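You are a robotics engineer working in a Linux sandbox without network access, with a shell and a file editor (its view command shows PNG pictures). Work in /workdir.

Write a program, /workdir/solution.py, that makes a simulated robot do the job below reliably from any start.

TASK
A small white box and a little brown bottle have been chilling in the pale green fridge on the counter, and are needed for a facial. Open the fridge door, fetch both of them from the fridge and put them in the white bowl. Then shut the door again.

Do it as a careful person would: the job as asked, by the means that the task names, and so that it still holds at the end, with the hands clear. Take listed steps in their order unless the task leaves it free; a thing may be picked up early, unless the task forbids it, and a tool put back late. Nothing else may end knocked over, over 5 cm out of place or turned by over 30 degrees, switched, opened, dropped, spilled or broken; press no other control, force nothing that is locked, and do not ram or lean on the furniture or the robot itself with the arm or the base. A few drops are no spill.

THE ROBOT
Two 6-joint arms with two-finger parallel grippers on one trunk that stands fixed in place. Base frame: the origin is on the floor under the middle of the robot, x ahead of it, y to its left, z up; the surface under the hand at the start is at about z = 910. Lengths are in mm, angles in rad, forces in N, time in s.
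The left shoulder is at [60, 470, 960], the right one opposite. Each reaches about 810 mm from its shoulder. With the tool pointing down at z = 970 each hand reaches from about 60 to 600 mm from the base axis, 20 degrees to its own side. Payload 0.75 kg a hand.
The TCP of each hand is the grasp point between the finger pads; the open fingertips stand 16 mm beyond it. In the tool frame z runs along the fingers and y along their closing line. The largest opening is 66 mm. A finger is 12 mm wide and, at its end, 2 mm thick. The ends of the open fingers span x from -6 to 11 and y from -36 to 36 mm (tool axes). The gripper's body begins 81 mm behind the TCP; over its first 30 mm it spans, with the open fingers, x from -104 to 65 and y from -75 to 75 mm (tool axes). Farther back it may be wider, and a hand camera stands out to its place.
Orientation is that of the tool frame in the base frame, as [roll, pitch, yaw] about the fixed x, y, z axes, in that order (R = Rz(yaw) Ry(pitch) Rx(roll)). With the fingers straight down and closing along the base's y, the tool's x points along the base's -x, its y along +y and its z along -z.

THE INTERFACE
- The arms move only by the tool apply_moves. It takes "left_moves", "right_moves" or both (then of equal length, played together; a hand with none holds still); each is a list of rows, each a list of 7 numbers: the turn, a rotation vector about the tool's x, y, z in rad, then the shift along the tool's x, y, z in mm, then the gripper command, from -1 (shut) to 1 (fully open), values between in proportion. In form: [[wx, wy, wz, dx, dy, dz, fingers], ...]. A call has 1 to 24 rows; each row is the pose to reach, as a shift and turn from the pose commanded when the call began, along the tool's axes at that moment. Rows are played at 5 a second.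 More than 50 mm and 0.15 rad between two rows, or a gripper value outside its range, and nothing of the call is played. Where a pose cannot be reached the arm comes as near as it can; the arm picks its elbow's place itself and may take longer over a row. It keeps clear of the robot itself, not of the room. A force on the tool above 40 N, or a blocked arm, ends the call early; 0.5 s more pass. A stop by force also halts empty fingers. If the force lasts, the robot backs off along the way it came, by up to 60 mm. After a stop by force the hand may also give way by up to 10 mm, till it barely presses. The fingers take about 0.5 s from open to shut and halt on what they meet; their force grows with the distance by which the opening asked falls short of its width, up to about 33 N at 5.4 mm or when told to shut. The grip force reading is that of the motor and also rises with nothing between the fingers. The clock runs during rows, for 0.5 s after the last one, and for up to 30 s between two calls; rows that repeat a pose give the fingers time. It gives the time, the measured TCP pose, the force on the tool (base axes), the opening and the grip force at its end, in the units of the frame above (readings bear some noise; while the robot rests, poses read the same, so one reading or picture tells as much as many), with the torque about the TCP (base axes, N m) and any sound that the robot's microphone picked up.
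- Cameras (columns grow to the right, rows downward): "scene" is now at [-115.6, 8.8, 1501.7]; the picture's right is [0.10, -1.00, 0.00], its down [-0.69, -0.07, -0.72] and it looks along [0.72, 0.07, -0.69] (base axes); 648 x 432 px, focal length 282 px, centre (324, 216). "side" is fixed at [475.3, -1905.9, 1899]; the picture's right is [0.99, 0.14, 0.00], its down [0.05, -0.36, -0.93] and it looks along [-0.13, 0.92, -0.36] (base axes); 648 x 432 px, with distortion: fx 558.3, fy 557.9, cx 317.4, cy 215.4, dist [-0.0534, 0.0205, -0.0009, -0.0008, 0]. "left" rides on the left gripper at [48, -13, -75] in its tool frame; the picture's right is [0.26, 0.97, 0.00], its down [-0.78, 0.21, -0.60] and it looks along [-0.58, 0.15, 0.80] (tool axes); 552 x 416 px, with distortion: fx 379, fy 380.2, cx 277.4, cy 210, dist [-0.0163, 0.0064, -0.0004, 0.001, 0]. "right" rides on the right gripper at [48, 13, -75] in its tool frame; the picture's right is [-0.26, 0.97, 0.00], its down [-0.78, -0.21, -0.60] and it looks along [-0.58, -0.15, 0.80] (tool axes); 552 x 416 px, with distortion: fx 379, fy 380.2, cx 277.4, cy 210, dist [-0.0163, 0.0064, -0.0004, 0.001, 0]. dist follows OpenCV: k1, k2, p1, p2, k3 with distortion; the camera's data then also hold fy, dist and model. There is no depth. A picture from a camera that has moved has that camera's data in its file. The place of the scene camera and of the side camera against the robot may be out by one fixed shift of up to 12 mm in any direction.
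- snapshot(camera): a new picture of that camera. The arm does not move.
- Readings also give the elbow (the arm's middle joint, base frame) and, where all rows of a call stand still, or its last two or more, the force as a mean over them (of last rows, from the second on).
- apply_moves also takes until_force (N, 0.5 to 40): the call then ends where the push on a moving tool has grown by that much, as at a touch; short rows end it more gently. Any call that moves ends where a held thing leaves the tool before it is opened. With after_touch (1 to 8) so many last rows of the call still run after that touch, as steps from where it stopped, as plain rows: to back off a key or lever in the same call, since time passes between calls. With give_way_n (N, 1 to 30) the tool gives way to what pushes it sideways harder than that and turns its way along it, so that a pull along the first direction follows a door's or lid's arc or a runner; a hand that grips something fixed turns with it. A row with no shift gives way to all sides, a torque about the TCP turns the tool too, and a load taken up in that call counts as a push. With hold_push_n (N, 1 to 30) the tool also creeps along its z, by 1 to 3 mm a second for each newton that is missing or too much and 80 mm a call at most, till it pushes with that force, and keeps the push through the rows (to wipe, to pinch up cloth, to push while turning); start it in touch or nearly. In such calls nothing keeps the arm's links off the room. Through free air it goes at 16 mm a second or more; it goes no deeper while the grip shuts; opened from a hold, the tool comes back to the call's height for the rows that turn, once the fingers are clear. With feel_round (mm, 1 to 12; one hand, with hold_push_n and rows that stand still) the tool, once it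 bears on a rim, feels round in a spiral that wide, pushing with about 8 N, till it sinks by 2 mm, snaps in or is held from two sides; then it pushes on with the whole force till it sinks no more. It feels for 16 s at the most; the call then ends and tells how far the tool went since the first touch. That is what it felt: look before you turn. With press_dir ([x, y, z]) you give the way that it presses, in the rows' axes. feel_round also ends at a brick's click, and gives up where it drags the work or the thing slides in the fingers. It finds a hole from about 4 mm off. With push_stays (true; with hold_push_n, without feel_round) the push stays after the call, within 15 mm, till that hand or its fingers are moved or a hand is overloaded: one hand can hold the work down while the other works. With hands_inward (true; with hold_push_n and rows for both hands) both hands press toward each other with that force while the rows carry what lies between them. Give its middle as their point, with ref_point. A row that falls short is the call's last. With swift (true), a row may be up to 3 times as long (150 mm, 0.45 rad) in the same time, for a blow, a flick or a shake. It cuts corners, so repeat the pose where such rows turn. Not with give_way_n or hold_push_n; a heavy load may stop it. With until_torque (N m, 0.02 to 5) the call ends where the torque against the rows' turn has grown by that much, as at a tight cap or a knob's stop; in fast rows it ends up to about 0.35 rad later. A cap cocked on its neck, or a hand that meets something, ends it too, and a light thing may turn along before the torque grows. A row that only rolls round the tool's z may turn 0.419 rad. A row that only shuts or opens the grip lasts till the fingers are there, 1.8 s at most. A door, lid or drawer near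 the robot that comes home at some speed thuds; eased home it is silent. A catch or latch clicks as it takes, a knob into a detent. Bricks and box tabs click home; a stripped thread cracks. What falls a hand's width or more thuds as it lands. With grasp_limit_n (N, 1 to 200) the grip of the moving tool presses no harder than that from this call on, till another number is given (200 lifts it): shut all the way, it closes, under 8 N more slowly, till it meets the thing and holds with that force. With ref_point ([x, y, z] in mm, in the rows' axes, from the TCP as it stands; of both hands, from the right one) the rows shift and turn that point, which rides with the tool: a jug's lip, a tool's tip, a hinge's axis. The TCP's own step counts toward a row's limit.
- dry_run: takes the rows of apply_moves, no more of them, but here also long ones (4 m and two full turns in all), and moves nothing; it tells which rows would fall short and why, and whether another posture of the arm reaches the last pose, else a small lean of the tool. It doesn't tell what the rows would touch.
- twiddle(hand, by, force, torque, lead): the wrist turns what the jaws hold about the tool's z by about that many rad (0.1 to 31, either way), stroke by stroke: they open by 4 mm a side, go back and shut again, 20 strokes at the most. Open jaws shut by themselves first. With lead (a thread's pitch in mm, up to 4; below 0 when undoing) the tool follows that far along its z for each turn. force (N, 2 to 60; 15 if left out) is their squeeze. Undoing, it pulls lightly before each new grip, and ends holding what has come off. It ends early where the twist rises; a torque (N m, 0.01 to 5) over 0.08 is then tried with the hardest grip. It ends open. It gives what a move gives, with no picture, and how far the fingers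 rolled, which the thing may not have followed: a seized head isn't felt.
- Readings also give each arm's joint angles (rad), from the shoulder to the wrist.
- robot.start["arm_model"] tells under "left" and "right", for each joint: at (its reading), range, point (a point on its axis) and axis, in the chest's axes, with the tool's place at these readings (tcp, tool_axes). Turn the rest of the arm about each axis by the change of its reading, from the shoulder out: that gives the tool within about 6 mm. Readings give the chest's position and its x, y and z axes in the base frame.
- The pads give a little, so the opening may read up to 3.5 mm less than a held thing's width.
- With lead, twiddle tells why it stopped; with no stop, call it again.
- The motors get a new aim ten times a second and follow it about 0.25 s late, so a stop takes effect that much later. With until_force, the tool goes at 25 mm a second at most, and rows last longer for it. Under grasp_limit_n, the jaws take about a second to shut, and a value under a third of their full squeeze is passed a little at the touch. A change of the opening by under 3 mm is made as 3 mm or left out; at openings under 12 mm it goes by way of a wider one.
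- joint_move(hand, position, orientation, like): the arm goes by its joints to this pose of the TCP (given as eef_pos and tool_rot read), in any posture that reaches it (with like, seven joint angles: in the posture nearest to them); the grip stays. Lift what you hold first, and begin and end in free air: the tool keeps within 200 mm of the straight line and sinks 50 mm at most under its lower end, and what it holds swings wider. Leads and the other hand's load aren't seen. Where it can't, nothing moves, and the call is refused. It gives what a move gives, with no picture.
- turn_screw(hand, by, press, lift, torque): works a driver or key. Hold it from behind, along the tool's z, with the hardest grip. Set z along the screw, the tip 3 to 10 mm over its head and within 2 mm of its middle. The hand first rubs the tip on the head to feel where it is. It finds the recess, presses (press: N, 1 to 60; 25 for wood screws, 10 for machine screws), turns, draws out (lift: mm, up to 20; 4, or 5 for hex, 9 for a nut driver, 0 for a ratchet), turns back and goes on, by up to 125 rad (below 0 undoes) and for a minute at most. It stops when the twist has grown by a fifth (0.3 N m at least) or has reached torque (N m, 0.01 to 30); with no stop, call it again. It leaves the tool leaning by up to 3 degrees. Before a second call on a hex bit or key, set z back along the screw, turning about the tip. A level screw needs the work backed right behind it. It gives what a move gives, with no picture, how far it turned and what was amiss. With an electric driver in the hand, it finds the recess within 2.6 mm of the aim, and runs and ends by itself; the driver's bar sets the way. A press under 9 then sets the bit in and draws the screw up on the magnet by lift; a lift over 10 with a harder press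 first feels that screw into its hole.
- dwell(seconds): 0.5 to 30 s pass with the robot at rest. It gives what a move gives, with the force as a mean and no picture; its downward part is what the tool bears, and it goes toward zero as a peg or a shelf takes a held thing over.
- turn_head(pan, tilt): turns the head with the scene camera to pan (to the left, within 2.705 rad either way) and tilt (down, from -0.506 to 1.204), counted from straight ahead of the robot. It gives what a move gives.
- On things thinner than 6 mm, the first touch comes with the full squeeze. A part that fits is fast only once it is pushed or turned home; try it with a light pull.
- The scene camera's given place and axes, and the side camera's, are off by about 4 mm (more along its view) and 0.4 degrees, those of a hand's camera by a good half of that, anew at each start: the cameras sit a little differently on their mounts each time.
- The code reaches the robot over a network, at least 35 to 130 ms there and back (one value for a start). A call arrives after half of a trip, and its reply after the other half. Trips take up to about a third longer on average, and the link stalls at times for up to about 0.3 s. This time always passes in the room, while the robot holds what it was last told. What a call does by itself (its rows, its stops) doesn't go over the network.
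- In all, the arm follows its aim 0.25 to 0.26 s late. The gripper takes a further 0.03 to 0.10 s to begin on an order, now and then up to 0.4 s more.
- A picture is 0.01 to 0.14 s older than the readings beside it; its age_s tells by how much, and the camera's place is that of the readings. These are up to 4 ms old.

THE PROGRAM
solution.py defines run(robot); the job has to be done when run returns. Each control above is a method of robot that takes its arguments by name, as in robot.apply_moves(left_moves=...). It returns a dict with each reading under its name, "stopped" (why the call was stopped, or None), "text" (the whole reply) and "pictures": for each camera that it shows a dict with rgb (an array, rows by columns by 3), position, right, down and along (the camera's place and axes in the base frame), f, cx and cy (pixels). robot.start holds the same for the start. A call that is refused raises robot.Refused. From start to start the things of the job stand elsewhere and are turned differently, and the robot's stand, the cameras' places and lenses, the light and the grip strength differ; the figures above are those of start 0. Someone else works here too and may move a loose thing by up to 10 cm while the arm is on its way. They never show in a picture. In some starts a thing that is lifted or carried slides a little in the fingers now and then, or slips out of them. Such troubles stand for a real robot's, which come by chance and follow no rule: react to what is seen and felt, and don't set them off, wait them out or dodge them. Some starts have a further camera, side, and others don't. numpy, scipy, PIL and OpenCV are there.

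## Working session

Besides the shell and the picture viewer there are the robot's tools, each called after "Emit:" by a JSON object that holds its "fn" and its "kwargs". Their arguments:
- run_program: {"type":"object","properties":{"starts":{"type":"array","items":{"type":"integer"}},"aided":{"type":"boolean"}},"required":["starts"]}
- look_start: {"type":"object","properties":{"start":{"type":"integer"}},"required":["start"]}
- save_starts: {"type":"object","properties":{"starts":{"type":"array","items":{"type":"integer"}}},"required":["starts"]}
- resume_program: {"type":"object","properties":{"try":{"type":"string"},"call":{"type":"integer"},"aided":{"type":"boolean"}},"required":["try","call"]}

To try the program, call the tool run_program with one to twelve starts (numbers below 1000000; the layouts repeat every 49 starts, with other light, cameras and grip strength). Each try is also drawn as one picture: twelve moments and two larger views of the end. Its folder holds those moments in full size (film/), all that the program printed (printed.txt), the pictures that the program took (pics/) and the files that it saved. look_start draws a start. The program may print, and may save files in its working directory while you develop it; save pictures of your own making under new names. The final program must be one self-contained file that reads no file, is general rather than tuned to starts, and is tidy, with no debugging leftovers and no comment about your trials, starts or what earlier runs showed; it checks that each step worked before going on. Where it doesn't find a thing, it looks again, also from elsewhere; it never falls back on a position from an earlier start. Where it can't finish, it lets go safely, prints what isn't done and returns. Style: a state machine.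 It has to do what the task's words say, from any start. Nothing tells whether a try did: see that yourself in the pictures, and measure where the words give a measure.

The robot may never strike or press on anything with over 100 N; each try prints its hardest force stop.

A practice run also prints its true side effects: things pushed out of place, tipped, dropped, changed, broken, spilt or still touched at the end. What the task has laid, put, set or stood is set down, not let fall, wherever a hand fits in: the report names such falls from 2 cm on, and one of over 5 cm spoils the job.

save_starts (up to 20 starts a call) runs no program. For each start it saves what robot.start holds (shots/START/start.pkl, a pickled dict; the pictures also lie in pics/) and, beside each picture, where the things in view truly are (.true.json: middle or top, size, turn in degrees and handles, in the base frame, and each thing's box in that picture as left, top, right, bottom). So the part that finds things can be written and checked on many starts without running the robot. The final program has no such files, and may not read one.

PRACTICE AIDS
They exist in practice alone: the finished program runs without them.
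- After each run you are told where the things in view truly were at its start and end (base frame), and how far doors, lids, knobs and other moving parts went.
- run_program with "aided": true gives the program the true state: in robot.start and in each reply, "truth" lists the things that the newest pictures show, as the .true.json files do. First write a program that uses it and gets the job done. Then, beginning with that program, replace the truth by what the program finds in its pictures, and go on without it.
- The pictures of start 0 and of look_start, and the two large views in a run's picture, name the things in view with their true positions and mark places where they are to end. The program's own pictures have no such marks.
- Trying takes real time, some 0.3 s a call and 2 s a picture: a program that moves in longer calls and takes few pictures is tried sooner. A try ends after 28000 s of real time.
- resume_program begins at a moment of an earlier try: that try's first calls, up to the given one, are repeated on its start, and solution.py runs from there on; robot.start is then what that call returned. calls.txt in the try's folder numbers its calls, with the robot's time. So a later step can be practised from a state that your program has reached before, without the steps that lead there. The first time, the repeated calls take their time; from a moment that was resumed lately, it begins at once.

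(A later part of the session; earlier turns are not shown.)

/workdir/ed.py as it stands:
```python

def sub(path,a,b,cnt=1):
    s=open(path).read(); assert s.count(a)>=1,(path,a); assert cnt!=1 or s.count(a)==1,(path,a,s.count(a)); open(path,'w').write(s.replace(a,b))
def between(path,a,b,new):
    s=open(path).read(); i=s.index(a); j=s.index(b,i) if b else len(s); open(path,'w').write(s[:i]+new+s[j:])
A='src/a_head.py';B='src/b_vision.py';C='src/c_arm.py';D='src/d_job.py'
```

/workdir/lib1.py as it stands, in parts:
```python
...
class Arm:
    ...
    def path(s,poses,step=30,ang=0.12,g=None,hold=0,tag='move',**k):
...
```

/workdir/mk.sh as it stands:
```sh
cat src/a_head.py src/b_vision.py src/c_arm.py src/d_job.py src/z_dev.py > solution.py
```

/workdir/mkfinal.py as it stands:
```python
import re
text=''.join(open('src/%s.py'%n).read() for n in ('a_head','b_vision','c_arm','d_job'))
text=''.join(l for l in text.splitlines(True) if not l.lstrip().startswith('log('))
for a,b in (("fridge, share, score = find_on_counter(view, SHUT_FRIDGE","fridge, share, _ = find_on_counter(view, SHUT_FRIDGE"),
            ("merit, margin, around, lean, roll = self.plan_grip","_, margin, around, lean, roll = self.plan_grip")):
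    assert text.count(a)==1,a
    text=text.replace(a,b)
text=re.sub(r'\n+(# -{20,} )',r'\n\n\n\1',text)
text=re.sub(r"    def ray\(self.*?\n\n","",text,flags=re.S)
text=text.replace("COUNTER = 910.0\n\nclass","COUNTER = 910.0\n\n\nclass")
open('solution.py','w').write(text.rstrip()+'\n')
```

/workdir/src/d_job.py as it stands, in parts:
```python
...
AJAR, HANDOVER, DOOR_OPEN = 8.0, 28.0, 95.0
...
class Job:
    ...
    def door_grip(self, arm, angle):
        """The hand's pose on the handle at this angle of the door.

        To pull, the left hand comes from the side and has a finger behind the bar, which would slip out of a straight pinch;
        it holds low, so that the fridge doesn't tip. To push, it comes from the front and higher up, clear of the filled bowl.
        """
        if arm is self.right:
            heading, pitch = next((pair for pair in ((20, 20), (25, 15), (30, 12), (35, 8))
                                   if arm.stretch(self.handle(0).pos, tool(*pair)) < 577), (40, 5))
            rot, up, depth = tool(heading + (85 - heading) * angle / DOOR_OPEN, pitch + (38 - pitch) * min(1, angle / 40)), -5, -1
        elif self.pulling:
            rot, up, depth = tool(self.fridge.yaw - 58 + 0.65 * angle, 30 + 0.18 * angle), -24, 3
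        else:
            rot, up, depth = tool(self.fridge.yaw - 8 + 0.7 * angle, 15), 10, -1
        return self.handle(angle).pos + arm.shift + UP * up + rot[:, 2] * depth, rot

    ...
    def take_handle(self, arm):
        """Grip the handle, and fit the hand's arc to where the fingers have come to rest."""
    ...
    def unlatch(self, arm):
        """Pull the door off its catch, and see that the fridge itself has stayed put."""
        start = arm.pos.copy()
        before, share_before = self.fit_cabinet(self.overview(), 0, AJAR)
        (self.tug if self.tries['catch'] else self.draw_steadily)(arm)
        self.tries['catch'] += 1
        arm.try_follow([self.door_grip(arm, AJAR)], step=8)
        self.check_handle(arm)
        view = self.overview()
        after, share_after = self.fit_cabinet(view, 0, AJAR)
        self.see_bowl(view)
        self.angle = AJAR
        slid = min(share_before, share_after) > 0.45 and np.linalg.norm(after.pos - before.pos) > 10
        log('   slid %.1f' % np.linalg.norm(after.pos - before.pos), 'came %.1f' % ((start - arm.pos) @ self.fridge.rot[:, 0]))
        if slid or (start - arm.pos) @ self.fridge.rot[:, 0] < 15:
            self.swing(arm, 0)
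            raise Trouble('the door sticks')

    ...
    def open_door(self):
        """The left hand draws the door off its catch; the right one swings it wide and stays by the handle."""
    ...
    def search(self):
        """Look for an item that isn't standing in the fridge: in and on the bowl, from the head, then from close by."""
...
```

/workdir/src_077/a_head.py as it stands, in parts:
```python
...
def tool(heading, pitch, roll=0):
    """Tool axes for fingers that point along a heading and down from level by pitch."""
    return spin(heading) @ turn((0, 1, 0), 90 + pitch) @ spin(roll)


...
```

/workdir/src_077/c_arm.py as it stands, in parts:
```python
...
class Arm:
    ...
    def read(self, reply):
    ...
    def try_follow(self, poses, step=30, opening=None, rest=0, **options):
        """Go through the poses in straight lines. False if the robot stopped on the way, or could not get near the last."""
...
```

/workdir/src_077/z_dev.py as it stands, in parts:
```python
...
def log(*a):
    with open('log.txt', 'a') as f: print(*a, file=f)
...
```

View /workdir/m.png

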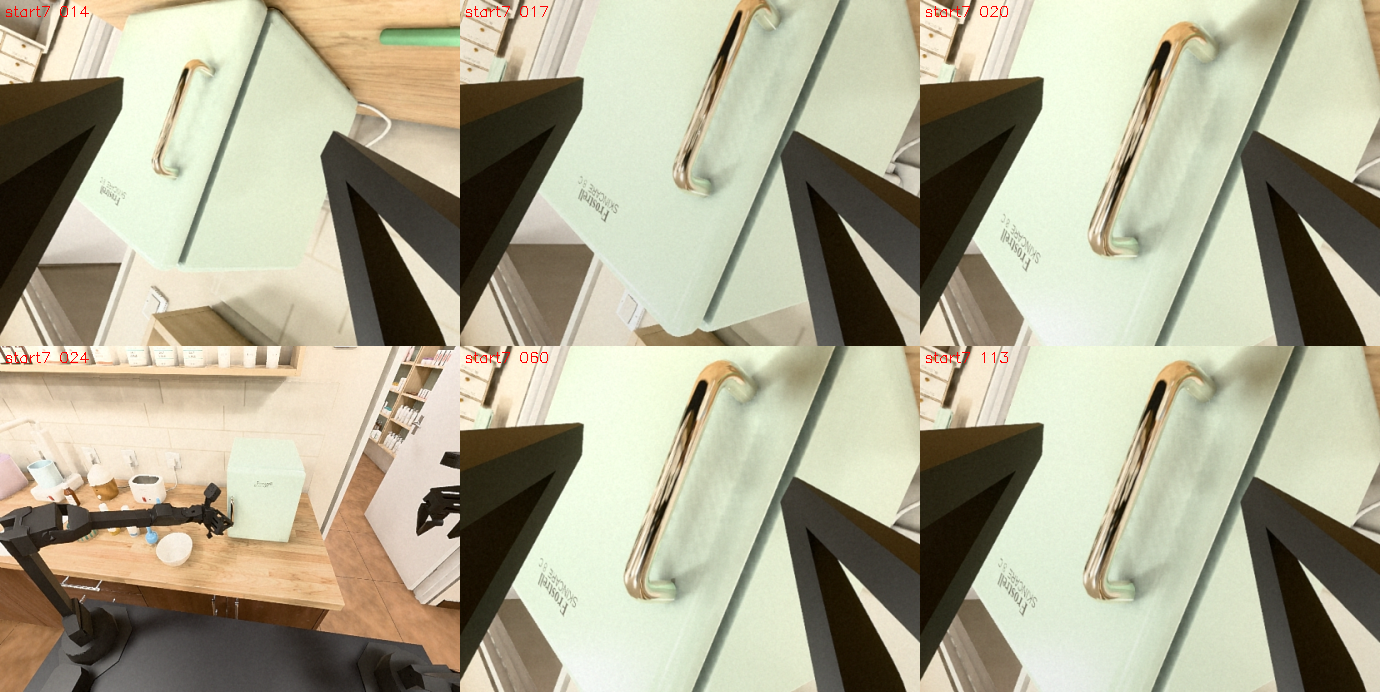

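```bash
cd /workdir && grep -l "open_door: the handle is not" runs/*/printed.txt | tr '\n' ' '; echo; for r in 019 020 021; do echo $r; cat runs/${r}_start7/printed.txt | head -5; done; cat > t83.py <<'E'
import glob,re,numpy as np
def arrs(l): return [np.array([float(x) for x in a.replace(',',' ').split()]) for a in re.findall(r'\[([^\]]*)\]',l)]
rows=[]
for f in sorted(glob.glob('runs/0[5-8]*_start*/log.txt')):
    L=open(f).read().split('\n'); ask=None; near=None; W=[];F=[];adv=[];gf=None;err=None
    for i,l in enumerate(L):
        if l.startswith('   spot_bowl') and ask is None: ask=arrs(l)[1]
        if l.startswith('   handle near'): near=arrs(l)
        if 'open_door.take_handle l' in l: err=arrs(l)[1]
        if 'open_door.take_handle.grip l' in l: w0=float(re.search(r' w (\S+)',l).group(1)); gf=float(re.search(r' gf (\S+)',l).group(1))
        if 'draw_steadily l' in l:
            W.append(float(re.search(r' w (\S+)',l).group(1))); F.append(arrs(l)[3])
        if ' open_door.unlatch l' in l: break
    if not W or ask is None: continue
    a=np.array([.53,-.85,0]); F=np.array(F); k=np.argmax(np.linalg.norm(F[:,:2],axis=1))
    rows.append((f[5:-8],ask,(near[0]-near[1])@a,err@a,w0,gf,len(W),W[max(0,len(W)-4)],W[-1],F[k]))
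np.set_printoptions(precision=0,suppress=True)
print(len(rows))
R=np.array([[r[2],r[3],r[4],r[5],r[6],r[7],r[8],np.hypot(*r[9][:2]),r[9]@np.array([.53,-.85,0])] for r in rows])
np.set_printoptions(precision=1,suppress=True)
print('deeper err w0 gf n wlate wend Fmax Falong');print(np.percentile(R,[0,5,25,50,75,95,100],axis=0))
for r in sorted(rows,key=lambda r:-(r[2]-r[3]))[:14]+sorted(rows,key=lambda r:r[7]-r[4])[:10]: print(r[0],r[1][:2],'deeper %.1f err %.1f w0 %.1f gf %.0f n %d w %.1f %.1f'%r[2:9],r[9])
E
python3 t83.py
```

```text
runs/027_start106/printed.txt runs/027_start115/printed.txt runs/027_start118/printed.txt runs/028_start118/printed.txt runs/029_start118/printed.txt runs/029_start124/printed.txt runs/029_start127/printed.txt runs/029_start142/printed.txt runs/080_start7/printed.txt 
019
open_door: the fingers missed the top of the fridge
pick: the box isn't where it was
pick: the box isn't where it was
pick: the box isn't where it was
pick: the box isn't where it was
020
Both are in the bowl and the door is shut.
021
96
deeper err w0 gf n wlate wend Fmax Falong
[[-5.2 -6.5  8.2 20.7 12.   8.4  0.  24.4 21.1]
 [-3.3 -2.3  9.1 22.2 13.   9.1  8.8 27.3 22.9]
 [-0.  -1.3  9.6 28.4 14.   9.4  9.1 30.1 25.7]
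 [ 2.  -0.6 11.4 30.8 15.  11.3 10.3 33.4 27.5]
 [ 3.7 -0.2 11.7 33.  16.2 11.8 11.6 35.4 30.5]
 [ 6.5  0.8 12.1 33.3 22.  12.  11.8 38.3 33.1]
 [10.3  1.6 13.  33.5 22.  12.7 13.  39.2 34.5]]
052_start40 [1.  0.8] deeper 7.3 err -5.9 w0 11.8 gf 28 n 22 w 11.8 11.8 [36.7 -8.8  8.1]
066_start3192 [ 8.8 -4.6] deeper 10.3 err -1.1 w0 13.0 gf 32 n 13 w 12.7 13.0 [ 20.2 -14.    5.2]
075_start40 [1.1 0.8] deeper 3.3 err -6.5 w0 12.0 gf 28 n 22 w 11.8 11.8 [ 34.  -11.2   3.5]
052_start2 [ 1.6 -2.5] deeper 8.2 err -0.7 w0 11.8 gf 30 n 15 w 11.8 11.8 [ 27.8 -14.    3.5]
061_start2038 [-1.7 -0.3] deeper 9.2 err 0.6 w0 11.5 gf 32 n 15 w 11.5 11.5 [ 29.4 -20.6   6.5]
076_start36 [-4.5  1.7] deeper 6.8 err -0.2 w0 10.7 gf 31 n 16 w 9.4 9.2 [ 31.6 -11.8  13.7]
076_start31 [-1.4 -1.2] deeper 4.9 err -1.7 w0 11.7 gf 28 n 15 w 11.7 11.7 [27.1 -9.6  9.5]
059_start1561 [-0.3 -0.5] deeper 5.5 err -1.0 w0 11.8 gf 25 n 15 w 11.8 11.8 [ 30.5 -13.3   3.8]
076_start47 [0.2 0.1] deeper 4.3 err -2.0 w0 11.5 gf 33 n 15 w 11.8 11.8 [ 27.8 -10.   10.3]
064_start3067 [-1.7 -0.2] deeper 4.6 err -1.6 w0 11.5 gf 33 n 18 w 11.8 11.5 [ 31.2 -16.5  10.2]
080_start7 [ 8.9 -4.2] deeper 4.4 err -1.7 w0 12.9 gf 29 n 15 w 11.8 0.0 [ 25.8 -12.3   8.1]
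059_start29 [-1.4 -0.1] deeper 5.0 err -0.9 w0 11.5 gf 33 n 18 w 11.8 11.5 [ 34.9 -17.3   7.1]
062_start3067 [-1.7 -0.2] deeper 6.1 err 0.3 w0 11.5 gf 33 n 18 w 11.8 11.5 [ 32.4 -17.3   7.8]
062_start161 [ 2.2 -2.1] deeper 6.3 err 0.8 w0 12.0 gf 33 n 17 w 12.0 11.8 [ 32.  -16.8   5.3]
055_start413 [ 0.5 -0.2] deeper 2.9 err -2.5 w0 11.2 gf 25 n 17 w 9.9 9.2 [ 30.1 -15.4   3.5]
076_start36 [-4.5  1.7] deeper 6.8 err -0.2 w0 10.7 gf 31 n 16 w 9.4 9.2 [ 31.6 -11.8  13.7]
062_start3033 [-1.4  0.4] deeper -0.9 err 0.4 w0 10.5 gf 33 n 22 w 9.4 9.1 [ 36.8 -13.6   0.9]
080_start7 [ 8.9 -4.2] deeper 4.4 err -1.7 w0 12.9 gf 29 n 15 w 11.8 0.0 [ 25.8 -12.3   8.1]
054_start413 [ 0.5 -0.2] deeper 0.2 err -2.5 w0 10.6 gf 25 n 16 w 9.6 8.9 [ 35.1 -16.4   5.1]
066_start3215 [-0.3  1.4] deeper 2.6 err -0.9 w0 10.4 gf 30 n 15 w 9.6 8.8 [ 25.4 -15.9   8. ]
075_start5 [-2.5  1. ] deeper 2.2 err -0.3 w0 10.7 gf 34 n 14 w 9.9 9.4 [ 25.8 -15.5   9.2]
075_start27 [-5.4  5.6] deeper -3.3 err -1.5 w0 10.8 gf 22 n 13 w 10.2 10.2 [ 21.6 -11.3   6.1]
068_start244 [-3.1  2.9] deeper 1.5 err -2.3 w0 10.1 gf 33 n 15 w 9.5 9.2 [ 30.9 -11.3  13.7]
052_start5 [-2.5  1. ] deeper -2.0 err 0.0 w0 9.9 gf 33 n 14 w 9.4 9.3 [ 28.9 -11.7   4.4]
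```

```bash
cd /workdir && cat > /tmp/e.py <<'E'
import sys
sys.path.insert(0,'/workdir')
from ed import *
sub(D,"""        it holds low, so that the fridge doesn't tip. To push, it comes from the front and higher up, clear of the filled bowl.
""","""        it holds low, so that the fridge doesn't tip, and deeper once it has lost the bar. To push, it comes from the front
        and higher up, clear of the filled bowl.
""")
sub(D,"""            rot, up, depth = tool(self.fridge.yaw - 58 + 0.65 * angle, 30 + 0.18 * angle), -24, 3
""","""            deeper = min(7 * self.tries['lost_bar'], 11)
            rot, up, depth = tool(self.fridge.yaw - 58 + 0.65 * angle, 30 + 0.18 * angle), deeper - 24, deeper + 3
""")
sub(D,"""        self.tries['catch'] += 1
        arm.try_follow([self.door_grip(arm, AJAR)], step=8)
""","""        arm.try_follow([self.door_grip(arm, AJAR)], step=8)
        self.tries['catch' if arm.width > 5 else 'lost_bar'] += 1
""")
E
python3 /tmp/e.py && sh mk.sh; grep -h "spot_bowl" -m1 runs/0[5-8]*/log.txt /dev/null | awk '{print}' | wc -l; python3 - <<'E'
import glob,re,numpy as np
def arrs(l): return [np.array([float(x) for x in a.replace(',',' ').split()]) for a in re.findall(r'\[([^\]]*)\]',l)]
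o={}
for f in sorted(glob.glob('/workdir/runs/0[3-8]*_start*/log.txt')):
    for l in open(f):
        if l.startswith('   spot_bowl'):
            try: o[int(f.split('start')[1].split('/')[0])]=arrs(l)[1][:2]
            except Exception: pass
            break
print(len(o),[(k,v.tolist()) for k,v in sorted(o.items(),key=lambda kv:-np.linalg.norm(kv[1]))[:14]])
E
```

```text
108
104 [(3192, [8.8, -4.6]), (7, [8.9, -4.2]), (27, [-5.4, 5.7]), (173, [-6.0, 2.1]), (26, [-6.0, 1.8]), (124, [-5.8, 2.0]), (3211, [-5.6, 2.1]), (11, [-2.7, 4.8]), (147, [4.6, -2.9]), (3185, [4.5, -2.9]), (36, [-4.5, 1.7]), (330, [-4.4, 1.9]), (180, [4.6, -1.2]), (16, [-4.7, 0.4])]
```

Emit:
{"fn": "run_program", "kwargs": {"starts": [7,3192,56], "aided": true}}

```text
start 7: the program ran to its end; ended at 212 s after 181 calls; force stops 0; side effects: none; picture: runs/081_start7/film.png
truly, at the start (base frame, mm): skincare fridge door middle [463.0, -49.0, 1070.0], turned to 0.0 degrees (shut 0.0, open 115.0); manicure soak bowl middle [341.0, 279.0, 938.0], turned -6.0 degrees; coconut oil bottle middle [430.0, 510.0, 979.0], turned -90.0 degrees; cooling globe middle [400.0, 410.0, 972.0], turned 90.0 degrees; almond oil bottle middle [430.0, 610.0, 979.0], turned -90.0 degrees; cooling globe middle [520.0, 410.0, 972.0], turned 90.0 degrees; teal wax pot middle [400.0, 730.0, 954.0], turned 90.0 degrees; skincare fridge middle [620.0, -50.0, 1065.0], turned -90.0 degrees; jade roller stone middle [550.0, 295.0, 921.0], turned to 1.6 degrees (shut 0.0, open 360.0); massage oil warmer power switch middle [626.0, 555.0, 945.0], turned to -10.0 degrees (shut -10.0, open 10.0); jade roller middle [550.0, 233.0, 918.0], turned -180.0 degrees; massage oil warmer middle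 [680.0, 550.0, 965.0], turned -90.0 degrees
truly, at the end (base frame, mm): skincare fridge door middle [458.0, -51.0, 1070.0], turned to 0.0 degrees (shut 0.0, open 115.0); lavender oil bottle middle [367.0, 278.0, 960.0], turned 105.0 degrees; manicure soak bowl middle [341.0, 279.0, 938.0], turned -6.0 degrees; eye gel box middle [317.0, 279.0, 966.0], turned 88.0 degrees; coconut oil bottle middle [430.0, 510.0, 979.0], turned -90.0 degrees; cooling globe middle [400.0, 410.0, 972.0], turned 90.0 degrees; almond oil bottle middle [430.0, 610.0, 979.0], turned -90.0 degrees; cooling globe middle [520.0, 410.0, 972.0], turned 90.0 degrees; teal wax pot middle [400.0, 730.0, 954.0], turned 90.0 degrees; jade roller stone middle [550.0, 295.0, 921.0], turned to 1.6 degrees (shut 0.0, open 360.0)
truly, parts that move: skincare fridge door turns from 0 (shut) to 115 (open) degrees: 0 at the start, 0 to 98.7 on the way, 0 at the end; jade roller stone turns from 0 (shut) to 360 (open) degrees: 1.6 at the start, 1.6 to 1.6 on the way, 1.6 at the end; massage oil warmer power switch turns from -10 (shut) to 10 (open) degrees: -10 at the start, -10 to -10 on the way, -10 at the end; skincare fridge power switch turns from -10 (shut) to 10 (open) degrees: -10 at the start, -10 to -10 on the way, -10 at the end
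open_door: the handle is not between the fingers
Both are in the bowl and the door is shut.

start 3192: the program ran to its end; ended at 169 s after 145 calls; force stops 0; side effects: none; picture: runs/081_start3192/film.png
truly, at the start (base frame, mm): skincare fridge door middle [463.0, -49.0, 1070.0], turned to 0.0 degrees (shut 0.0, open 115.0); manicure soak bowl middle [341.0, 279.0, 938.0], turned -6.0 degrees; skincare fridge middle [620.0, -50.0, 1065.0], turned -90.0 degrees; cooling globe middle [400.0, 410.0, 972.0], turned 90.0 degrees; jade roller middle [550.0, 233.0, 918.0], turned 180.0 degrees; jade roller stone middle [550.0, 295.0, 921.0], turned to 1.6 degrees (shut 0.0, open 360.0)
truly, at the end (base frame, mm): skincare fridge door middle [461.0, -50.0, 1070.0], turned to 0.0 degrees (shut 0.0, open 115.0); lavender oil bottle middle [368.0, 269.0, 960.0], turned 105.0 degrees; manicure soak bowl middle [341.0, 279.0, 938.0], turned -6.0 degrees; eye gel box middle [322.0, 276.0, 966.0], turned 85.0 degrees; coconut oil bottle middle [430.0, 510.0, 979.0], turned -90.0 degrees; cooling globe middle [400.0, 410.0, 972.0], turned 90.0 degrees; almond oil bottle middle [430.0, 610.0, 979.0], turned -90.0 degrees; cooling globe middle [520.0, 410.0, 972.0], turned 90.0 degrees; teal wax pot middle [400.0, 730.0, 954.0], turned 90.0 degrees; jade roller stone middle [550.0, 295.0, 921.0], turned to 1.6 degrees (shut 0.0, open 360.0)
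truly, parts that move: skincare fridge door turns from 0 (shut) to 115 (open) degrees: 0 at the start, 0 to 96.9 on the way, 0 at the end; jade roller stone turns from 0 (shut) to 360 (open) degrees: 1.6 at the start, 1.6 to 1.6 on the way, 1.6 at the end; massage oil warmer power switch turns from -10 (shut) to 10 (open) degrees: -10 at the start, -10 to -10 on the way, -10 at the end; skincare fridge power switch turns from -10 (shut) to 10 (open) degrees: -10 at the start, -10 to -10 on the way, -10 at the end
Both are in the bowl and the door is shut.

start 56: the program ran to its end; ended at 226 s after 199 calls; force stops 0; side effects: none; picture: runs/081_start56/film.png
truly, at the start (base frame, mm): skincare fridge door middle [463.0, -49.0, 1070.0], turned to 0.0 degrees (shut 0.0, open 115.0); manicure soak bowl middle [341.0, 279.0, 938.0], turned -6.0 degrees; skincare fridge middle [620.0, -50.0, 1065.0], turned -90.0 degrees; cooling globe middle [400.0, 410.0, 972.0], turned 90.0 degrees; jade roller middle [550.0, 233.0, 918.0], turned 180.0 degrees; jade roller stone middle [550.0, 295.0, 921.0], turned to 1.6 degrees (shut 0.0, open 360.0)
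truly, at the end (base frame, mm): skincare fridge door middle [461.0, -51.0, 1070.0], turned to 0.0 degrees (shut 0.0, open 115.0); lavender oil bottle middle [366.0, 273.0, 960.0], turned 98.0 degrees; manicure soak bowl middle [341.0, 279.0, 938.0], turned -6.0 degrees; eye gel box middle [327.0, 286.0, 966.0], turned 87.0 degrees; coconut oil bottle middle [430.0, 510.0, 979.0], turned -90.0 degrees; cooling globe middle [400.0, 410.0, 972.0], turned 90.0 degrees; almond oil bottle middle [430.0, 610.0, 979.0], turned -90.0 degrees; cooling globe middle [520.0, 410.0, 972.0], turned 90.0 degrees; teal wax pot middle [400.0, 730.0, 954.0], turned 90.0 degrees; jade roller stone middle [550.0, 295.0, 921.0], turned to 1.6 degrees (shut 0.0, open 360.0)
truly, parts that move: skincare fridge door turns from 0 (shut) to 115 (open) degrees: 0 at the start, 0 to 94.2 on the way, 0 at the end; jade roller stone turns from 0 (shut) to 360 (open) degrees: 1.6 at the start, 1.6 to 1.6 on the way, 1.6 at the end; skincare fridge power switch turns from -10 (shut) to 10 (open) degrees: -10 at the start, -10 to -10 on the way, -10 at the end
open_door: the handle is not between the fingers
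shut_door: the handle is not between the fingers
Both are in the bowl and the door is shut.
```

```bash
cd /workdir && for s in 7 3192 56; do echo "#### $s"; sed -e 's/ q \[[^]]*\]//' runs/081_start$s/log.txt | grep -E "^!!|handle (far|near)|take_handle.grip|anchor|take_handle l|take_handle r|unlatch l|slid|shut\?|see_door \[" | cut -c1-150; done; sed -e 's/ q \[[^]]*\]//' runs/081_start56/log.txt | sed -n '/== shut_door/,/!! shut_door/p' | cut -c1-200 | sed -e 's/bowl \[.*//'
```

```text
#### 7
   handle far [-33.2 -22.9 -27.9] q1.24
   handle near [-19.6 -13.8 -12.9] q1.14 shift [-21.  -12.2 -10.3]
   handle near [-23.3 -17.3 -12.1] q0.95 shift [-25.  -15.   -9.7]
19 open_door.take_handle l t23 at [ 392.6   70.7 1041.9] err [-0.4  0.6 -0.4] lead [ 1.9 -2.8  8. ] F [-9.2 10.9 -0.8] w 26.9 gf 0.1 
20 open_door.take_handle l t25 at [ 406.2   54.2 1030.1] err [1.7 2.5 0.3] lead [ 1.9 -2.8  8. ] F [-9.8 12.5  2.4] w 27.4 gf 1.1 
21 open_door.take_handle.grip l t26 at [ 411.6   57.6 1029.6] err [ 7.1  5.9 -0.2] lead [ 1.9 -2.8  8. ] F [-8.9 15.3  0.3] w 12.9 gf 29.4 
   anchor [4.6 5.9 0. ] shift [-20.4  -9.2  -9.7] angle 0.0
39 open_door.unlatch l t41 at [ 383.2   48.8 1030.8] err [ 4.8 -2.7  1.1] lead [0. 0. 8.] F [ 11.2 -12.3  -1.6] w 0.0 gf 21.2 
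!! open_door: the handle is not between the fingers
   see_door [ 458.8 -173.6  910.2] 0.0 q0.71 free [ 459.  -173.8  910. ] 0.1 q0.71
   handle far [-32.6 -25.3 -27. ] q1.21
   handle near [-13.7 -20.5 -10.8] q1.21 shift [-19.8 -13.7  -8.7]
   handle near [-22.5 -16.  -12.5] q0.94 shift [-22.6 -15.8 -10. ]
56 open_door.take_handle l t62 at [ 398.9   65.8 1045.2] err [ 0.3  1.6 -0.3] lead [ 3.2 -1.2  8.4] F [-9.   9.5 -1.1] w 26.9 gf 0.0 
57 open_door.take_handle l t63 at [ 410.8   48.3 1032.2] err [ 0.8  2.5 -0.8] lead [ 3.2 -1.2  8.4] F [-10.4  10.3   0.9] w 26.9 gf 0.0 
58 open_door.take_handle.grip l t64 at [ 415.6   50.9 1031.6] err [ 5.6  5.1 -1.4] lead [ 3.2 -1.2  8.4] F [-8.1 13.7 -0.6] w 12.3 gf 30.3 
   anchor [3.1 5.1 0. ] shift [-19.6 -10.7 -10. ] angle 0.0
77 open_door.unlatch l t79 at [ 391.5   49.6 1030. ] err [ 8.7  4.4 -2.8] lead [0.  0.  8.4] F [ 8.2 -2.2  3.9] w 12.0 gf 29.7 
   slid 0.9 came 24.1
   see_door [ 457.5 -174.   910.4] 27.9 q0.76 free [ 455.9 -174.2  910. ] 27.5 q0.77
   handle far [-21.8 -13.2 -14. ] q1.90
   handle near [-13.9  -9.7  -1.9] q2.01 shift [-20.9 -14.5  -1.5]
   handle near [-15.6 -13.3  -0.9] q1.89 shift [-19.8 -16.1  -0.7]
93 open_door.take_handle r t100 at [ 283.3   -2.4 1073.1] err [-0.3 -0.1 -0.2] lead [ 2.   4.  -0.9] F [ -3.9 -11.9  -2.3] w 30.0 gf 0.0 
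94 open_door.take_handle r t101 at [ 298.9   10.1 1058.7] err [-1.1 -0.9 -1.1] lead [ 2.   4.  -0.9] F [ -5.  -14.   -2.7] w 30.0 gf 0.1 
95 open_door.take_handle.grip r t102 at [ 300.3   10.2 1058.5] err [ 0.3 -0.8 -1.3] lead [ 2.   4.  -0.9] F [-3.3 -9.7 -0.2] w 11.8 gf 30.1 
   anchor [-0.1 -0.9  0. ] shift [-19.5 -16.9  -0.7] angle 27.9
169 shut_door.take_handle.grip r t194 at [ 207.4 -243.2 1062.5] err [ 7.1 -3.5  2.6] lead [-0.  -0.  -0.9] F [10.   5.5  3.7] w 11.5 gf 30.5 
   anchor [-8.6 -7.2  0. ] shift [-12.3 -16.4  -0.7] angle 97.0
   see_door [ 456.2 -174.4  909.8] 0.3 q0.72 free [ 451.7 -174.2  910. ] -1.2 q0.72
   shut? click True angle 1.0
#### 3192
   handle far [-36.4  -7.2 -32.7] q1.21
   handle near [-20.9  -2.7 -15. ] q1.28 shift [-25.4   2.4 -12. ]
   handle near [-28.   -1.8 -16.9] q0.92 shift [-29.1  -0.2 -13.5]
20 open_door.take_handle l t24 at [ 396.2   70.6 1037.8] err [ 3.7  0.9 -0.7] lead [ 4.6 -1.4  9. ] F [-10.3   9.2   0.7] w 27.0 gf 0.2 
22 open_door.take_handle l t26 at [ 406.5   54.4 1029.1] err [2.6 3.1 3.1] lead [ 1.6 -2.1  9.6] F [-11.2  15.    2.7] w 27.3 gf 1.1 
23 open_door.take_handle.grip l t27 at [ 411.5   57.3 1028.1] err [7.6 6.  2.1] lead [ 1.6 -2.1  9.6] F [-10.   16.4   0.4] w 13.0 gf 32.9 
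   anchor [5.1 6.  0. ] shift [-24.1   5.8 -13.5] angle 0.0
40 open_door.unlatch l t40 at [ 392.8   61.6 1025.3] err [14.5 10.3 -0.6] lead [0.  0.  9.6] F [6.2 4.6 4.3] w 12.0 gf 32.2 
   slid 0.1 came 18.7
   see_door [ 460.7 -189.1  910.7] 30.0 q0.99 free [ 459.9 -189.1  910. ] 30.0 q0.99
   handle far [-26.6   4.3 -11.9] q1.97
   handle near [-19.9   7.3  -1.7] q1.96 shift [-25.7   3.2  -1.3]
   handle near [-20.5   3.7  -1.2] q1.86 shift [-24.3   1.1  -1. ]
57 open_door.take_handle r t61 at [ 276.5   -5.8 1073.8] err [0.8 0.  0.4] lead [ 3.8  4.7 -0.4] F [ -4.1 -14.   -4. ] w 29.9 gf 0.1 
58 open_door.take_handle r t62 at [ 292.6    8.8 1059.5] err [ 1.1  1.  -0.1] lead [ 3.8  4.7 -0.4] F [ -5.4 -13.6  -2.2] w 29.9 gf 0.1 
59 open_door.take_handle.grip r t63 at [ 296.9    7.5 1059.9] err [ 5.4 -0.3  0.3] lead [ 3.8  4.7 -0.4] F [ -3.7 -17.1  -0.9] w 11.7 gf 33.5 
   anchor [ 4.5 -2.9  0. ] shift [-18.9   0.8  -1. ] angle 30.1
133 shut_door.take_handle.grip r t151 at [ 209.7 -239.7 1062.3] err [ 5.7 -2.9  2.6] lead [-0.  -0.  -0.4] F [9.8 1.9 3.4] w 11.7 gf 33.3 
   anchor [-5.2 -7.   0. ] shift [-11.9   1.4  -1. ] angle 96.2
   see_door [ 459.6 -189.   910.1] -0.2 q0.84 free [ 459. -189.  910.] -0.4 q0.85
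   shut? click True angle 0.2
#### 56
   handle far [-32.2  -8.5 -28.6] q1.17
   handle near [-20.7   0.5 -12.9] q1.23 shift [-21.2   1.1 -10.3]
   handle near [-21.8  -6.3 -12.5] q1.01 shift [-25.1  -1.8 -10. ]
19 open_door.take_handle l t23 at [ 392.2   73.6 1041.3] err [-0.7  0.6 -0.7] lead [ 1.1 -2.3  8.6] F [-10.    9.5   0.3] w 27.0 gf 0.0 
20 open_door.take_handle l t24 at [ 403.8   56.4 1029.9] err [-0.5  1.8  0.4] lead [ 1.1 -2.3  8.6] F [-9.8 11.3  1.1] w 27.0 gf 0.4 
21 open_door.take_handle.grip l t25 at [ 408.7   59.3 1029.1] err [ 4.4  4.7 -0.4] lead [ 1.1 -2.3  8.6] F [-10.3  16.7  -0.8] w 11.9 gf 33.2 
   anchor [1.9 4.7 0. ] shift [-23.1   2.9 -10. ] angle 0.0
37 open_door.unlatch l t38 at [ 378.6   52.3 1029.2] err [ 3.1 -1.  -0.2] lead [0.  0.  8.6] F [  9.  -11.1  -0.9] w 0.0 gf 24.9 
!! open_door: the handle is not between the fingers
   see_door [ 458.4 -184.6  909.8] 0.2 q0.71 free [ 461.8 -185.9  910. ] 1.5 q0.72
   handle far [-31.3 -12.9 -28.5] q1.16
   handle near [-15.2  -6.5 -11.7] q1.25 shift [-19.3  -2.   -9.4]
   handle near [-21.4  -6.  -12.3] q0.96 shift [-22.6  -4.4  -9.9]
54 open_door.take_handle l t58 at [ 400.    67.4 1044.5] err [ 1.4  2.2 -1.1] lead [ 3.1 -1.4  9.2] F [-9.2 10.2 -0.3] w 27.0 gf 0.1 
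56 open_door.take_handle l t60 at [ 409.9   47.8 1033.5] err [-0.1  0.9  0.4] lead [ 2.  -3.1 10.1] F [-10.5  10.3  -0.4] w 27.0 gf 0.1 
57 open_door.take_handle.grip l t61 at [ 416.3   49.4 1033.4] err [6.3 2.5 0.3] lead [ 2.  -3.1 10.1] F [-3.8  7.5 -0.8] w 12.2 gf 32.7 
   anchor [3.8 2.5 0. ] shift [-18.7  -1.8  -9.9] angle 0.0
76 open_door.unlatch l t75 at [ 392.2   47.9 1032.1] err [ 8.7  4.1 -0.8] lead [ 0.   0.  10.1] F [ 8.1 -1.9  2.4] w 12.2 gf 32.7 
   slid 0.6 came 24.1
   see_door [ 457.2 -184.2  910.1] 28.8 q0.88 free [ 453.5 -182.9  910. ] 28.0 q0.80
   handle far [-25.5  -1.2 -15.3] q1.96
   handle near [-18.1   0.9  -3.7] q1.95 shift [-24.1  -3.3  -3. ]
   handle near [-19.6  -2.7  -3.2] q1.87 shift [-23.   -4.9  -2.5]
92 open_door.take_handle r t95 at [ 276.2   -4.2 1071.5] err [-0.8 -0.3 -0.1] lead [1.3 2.8 2.3] F [ -4.6 -13.4  -3. ] w 29.9 gf 0.2 
93 open_door.take_handle r t96 at [ 291.4    9.1 1058. ] err [-1.7 -0.5 -0. ] lead [1.3 2.8 2.3] F [ -4.1 -14.2  -2.3] w 29.9 gf 0.0 
94 open_door.take_handle.grip r t97 at [ 297.2    7.7 1058.5] err [ 4.1 -1.9  0.5] lead [1.3 2.8 2.3] F [ 0.5 -4.3  2.9] w 11.5 gf 33.2 
   anchor [ 2.7 -3.6  0. ] shift [-18.9  -6.8  -2.5] angle 28.9
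168 shut_door.take_handle.grip r t185 at [ 198.9 -240.9 1059.9] err [-1.4 -1.3  1.8] lead [0.  0.  2.3] F [-1.8  1.  -2.5] w 0.0 gf 25.7 
!! shut_door: the handle is not between the fingers
   see_door [ 456.2 -182.5  910.5] 92.3 q0.87 free [ 458.1 -181.5  910. ] 92.8 q0.94
   handle far [ 1.  -8.8  6. ] q1.97
   handle near [ -6.2 -10.2  16.3] q2.08 shift [-5.8 -7.7 13. ]
   handle near [ -8.4 -11.3   5.6] q1.76 shift [-7.7 -7.4  4.5]
186 shut_door.take_handle r t206 at [ 205.  -249.4 1081.5] err [0.8 0.2 1. ] lead [1.3 0.9 0.4] F [ 2.  -3.9  6.6] w 29.9 gf 0.1 
187 shut_door.take_handle r t208 at [ 207.1 -230.7 1066. ] err [ 0.6 -0.7  0.9] lead [1.3 0.9 0.4] F [ 1.7 -2.6  6.2] w 29.9 gf 0.0 
188 shut_door.take_handle.grip r t209 at [ 207.8 -230.2 1065.8] err [ 1.3 -0.2  0.7] lead [1.3 0.9 0.4] F [ 3.  -4.1  7.1] w 11.5 gf 33.2 
   anchor [-0.3 -1.3  0. ] shift [-6.3 -7.6  4.5] angle 92.5
   see_door [ 455.8 -184.5  909.8] -0.3 q0.73 free [ 460.1 -185.9  910. ] 1.2 q0.72
   shut? click True angle -0.1
== shut_door
167 park.travel.joint_move l t184 at [ 259.3  449.4 1199.5] err [-20.7 149.4  -0.5] lead [0. 0. 4.] F [ -6.4  -0.9 -12.5] w 65.9 gf 0.0 
168 shut_door.take_handle.grip r t185 at [ 198.9 -240.9 1059.9] err [-1.4 -1.3  1.8] lead [0.  0.  2.3] F [-1.8  1.  -2.5] w 0.0 gf 25.7 
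!! shut_door: the handle is not between the fingers
== shut_door
176 shut_door.park.travel l t194 at [ 259.7  449.7 1201.3] err [-0.3 -0.3  1.3] lead [0. 0. 4.] F [-2.5 -0.9 -4.1] w 65.9 gf 0.0 
177 take_handle.park.travel r t195 at [ 259.4 -450.2 1201.2] err [-0.6 -0.2  1.2] lead [0. 0. 4.] F [ -5.4  -0.8 -11.4] w 65.9 gf 0.0 
   far look 230 leeway 1
178 shut_door.take_handle.sight_handle r t198 at [ 168.9 -457.  1079.1] err [0.4 0.1 4.1] lead [0. 0. 4.] F [3.5 1.1 4.1] w 65.9 gf 0.0 
179 take_handle.sight_handle.look SNAP right door [315, -176, 1070] 92.2 | 
   handle far [ 1.  -8.8  6. ] q1.97
180 shut_door.take_handle.sight_handle r t202 at [ 203.6 -310.2 1120.7] err [-2.3 -0.5 -1.5] lead [0. 0. 4.] F [-8.1 -3.8 -8.7] w 65.9 gf 0.0 
181 take_handle.sight_handle.settle r t203 at [ 205.3 -309.7 1121.9] err [-0.6 -0.  -0.3] lead [1.9 0.4 5.2] F [-7.8 -0.1 -9.9] w 65.9 gf 0.2 
182 take_handle.sight_handle.look SNAP right door [315, -176, 1070] 92.2 | 
   handle near [ -6.2 -10.2  16.3] q2.08 shift [-5.8 -7.7 13. ]
183 shut_door.take_handle.sight_handle r t204 at [ 203.5 -277.9 1116.6] err [ 0.7 -0.6  6. ] lead [1.9 0.4 5.2] F [-0.5 -3.7  5.9] w 65.9 gf 0.0 
184 take_handle.sight_handle.settle r t205 at [ 203.8 -277.8 1111. ] err [ 1.  -0.5  0.4] lead [1.3 0.9 0.4] F [ 1.7 -3.5  6.9] w 65.9 gf 0.1 
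185 take_handle.sight_handle.look SNAP right door [315, -176, 1070] 92.2 | 
   handle near [ -8.4 -11.3   5.6] q1.76 shift [-7.7 -7.4  4.5]
186 shut_door.take_handle r t206 at [ 205.  -249.4 1081.5] err [0.8 0.2 1. ] lead [1.3 0.9 0.4] F [ 2.  -3.9  6.6] w 29.9 gf 0.1 
187 shut_door.take_handle r t208 at [ 207.1 -230.7 1066. ] err [ 0.6 -0.7  0.9] lead [1.3 0.9 0.4] F [ 1.7 -2.6  6.2] w 29.9 gf 0.0 
188 shut_door.take_handle.grip r t209 at [ 207.8 -230.2 1065.8] err [ 1.3 -0.2  0.7] lead [1.3 0.9 0.4] F [ 3.  -4.1  7.1] w 11.5 gf 33.2 
   anchor [-0.3 -1.3  0. ] shift [-6.3 -7.6  4.5] angle 92.5
189 shut_door.swing r t211 at [ 216.   -97.6 1061.4] err [-8.1 -0.8 -3.7] lead [0.  0.  0.4] F [-7.5 -8.2 -0.2] w 11.5 gf 33.2 
190 shut_door.swing r t213 at [ 299.2    9.1 1054.4] err [ -9.3   1.5 -10.6] lead [0.  0.  0.4] F [ -7.1 -12.    0. ] w 11.5 gf 33.3 
191 shut_door.swing r t215 at [ 389.2   46.9 1048.6] err [ -6.3   1.  -16.2] lead [0.  0.  0.4] F [ -7.  -16.7  -0.5] w 11.5 gf 33.4 
192 shut_door.press_home r t216 at [ 396.7   48.5 1048.4] err [ -5.1   1.3 -16.4] lead [0.  0.  0.4] F [ -7.  -16.7   0.2] w 11.5 gf 32.7 
193 shut_door.press_home r t217 at [ 401.8   49.2 1048.1] err [ -5.    1.1 -16.7] lead [0.  0.  0.4] F [ -6.9 -17.1   0.2] w 11.5 gf 32.8 
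194 shut_door.press_home r t217 at [ 407.    49.4 1047.7] err [ -4.8   0.5 -17.1] lead [0.  0.  0.4] F [-10.2 -23.6   0.6] w 11.5 gf 33.2  heard: click
195 shut_door.leave_handle.relax r t218 at [ 406.8   49.3 1047.7] err [ -0.2  -0.1 -17.1] lead [0.  0.  0.4] F [ -3.8 -12.3   0.2] w 11.5 gf 33.3 
196 shut_door.leave_handle.grip r t220 at [ 406.8   49.4 1047.8] err [ -0.2   0.  -17. ] lead [0.  0.  0.4] F [-0.9 -3.4 -2.4] w 31.7 gf 0.2 
197 shut_door.leave_handle r t223 at [ 288.5  -51.7 1152.4] err [  2.    6.5 -14.6] lead [0.  0.  0.4] F [ 4.3 15.1  2.9] w 31.7 gf 0.1 
198 park.travel.joint_move r t226 at [ 264.1 -449.3 1196.6] err [ -22.4 -391.1   29.6] lead [0. 0. 4.] F [ 1.6  2.1 -8.4] w 31.7 gf 0.1 
199 see_door.overviews.overview SNAP scene door [461, -51, 1070] 0.0 | 
   see_door [ 455.8 -184.5  909.8] -0.3 q0.73 free [ 460.1 -185.9  910. ] 1.2 q0.72
   see_
   shut? click True angle -0.1
== return_bowl
== finish
```

```bash
cd /workdir && python3 mkfinal.py && cp solution.py final_082.py && diff final_077.py solution.py; python3 -m pyflakes solution.py 2>&1 | head; grep -n -E "open\(|log\(|truth|pickle|json" solution.py
```

```text
833c833,834
<         it holds low, so that the fridge doesn't tip. To push, it comes from the front and higher up, clear of the filled bowl.
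---
>         it holds low, so that the fridge doesn't tip, and deeper once it has lost the bar. To push, it comes from the front
>         and higher up, clear of the filled bowl.
840c841,842
<             rot, up, depth = tool(self.fridge.yaw - 58 + 0.65 * angle, 30 + 0.18 * angle), -24, 3
---
>             deeper = min(7 * self.tries['lost_bar'], 11)
>             rot, up, depth = tool(self.fridge.yaw - 58 + 0.65 * angle, 30 + 0.18 * angle), deeper - 24, deeper + 3
953d954
<         self.tries['catch'] += 1
954a956
>         self.tries['catch' if arm.width > 5 else 'lost_bar'] += 1
1066c1068,1069
<         model = item.model(inside, lying, unit(guess.pos - view.pos) @ guess.rot[:, 2] > 0.6)
---
>         from_foot = unit(guess.pos - view.pos) @ guess.rot[:, 2] > (0.6 if guess.lean > 70 else 0.25)
>         model = item.model(inside, lying, from_foot)
1342,1343c1345,1348
<             guess, share = self.sight_item(arm.look(), guess, item.inside, reach)
<             if share < least:
---
>             seen, share = self.sight_item(arm.look(), guess, item.inside, reach)
>             if share >= least:
>                 guess = seen
>             elif back == 55 or not 45 < item.pose.lean < 70:  # from close by, a propped item overfills the picture
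python3.13: No module named pyflakes
154:        self.colour = np.log(cv2.GaussianBlur(rgb, (0, 0), 0.6) + 12)
```

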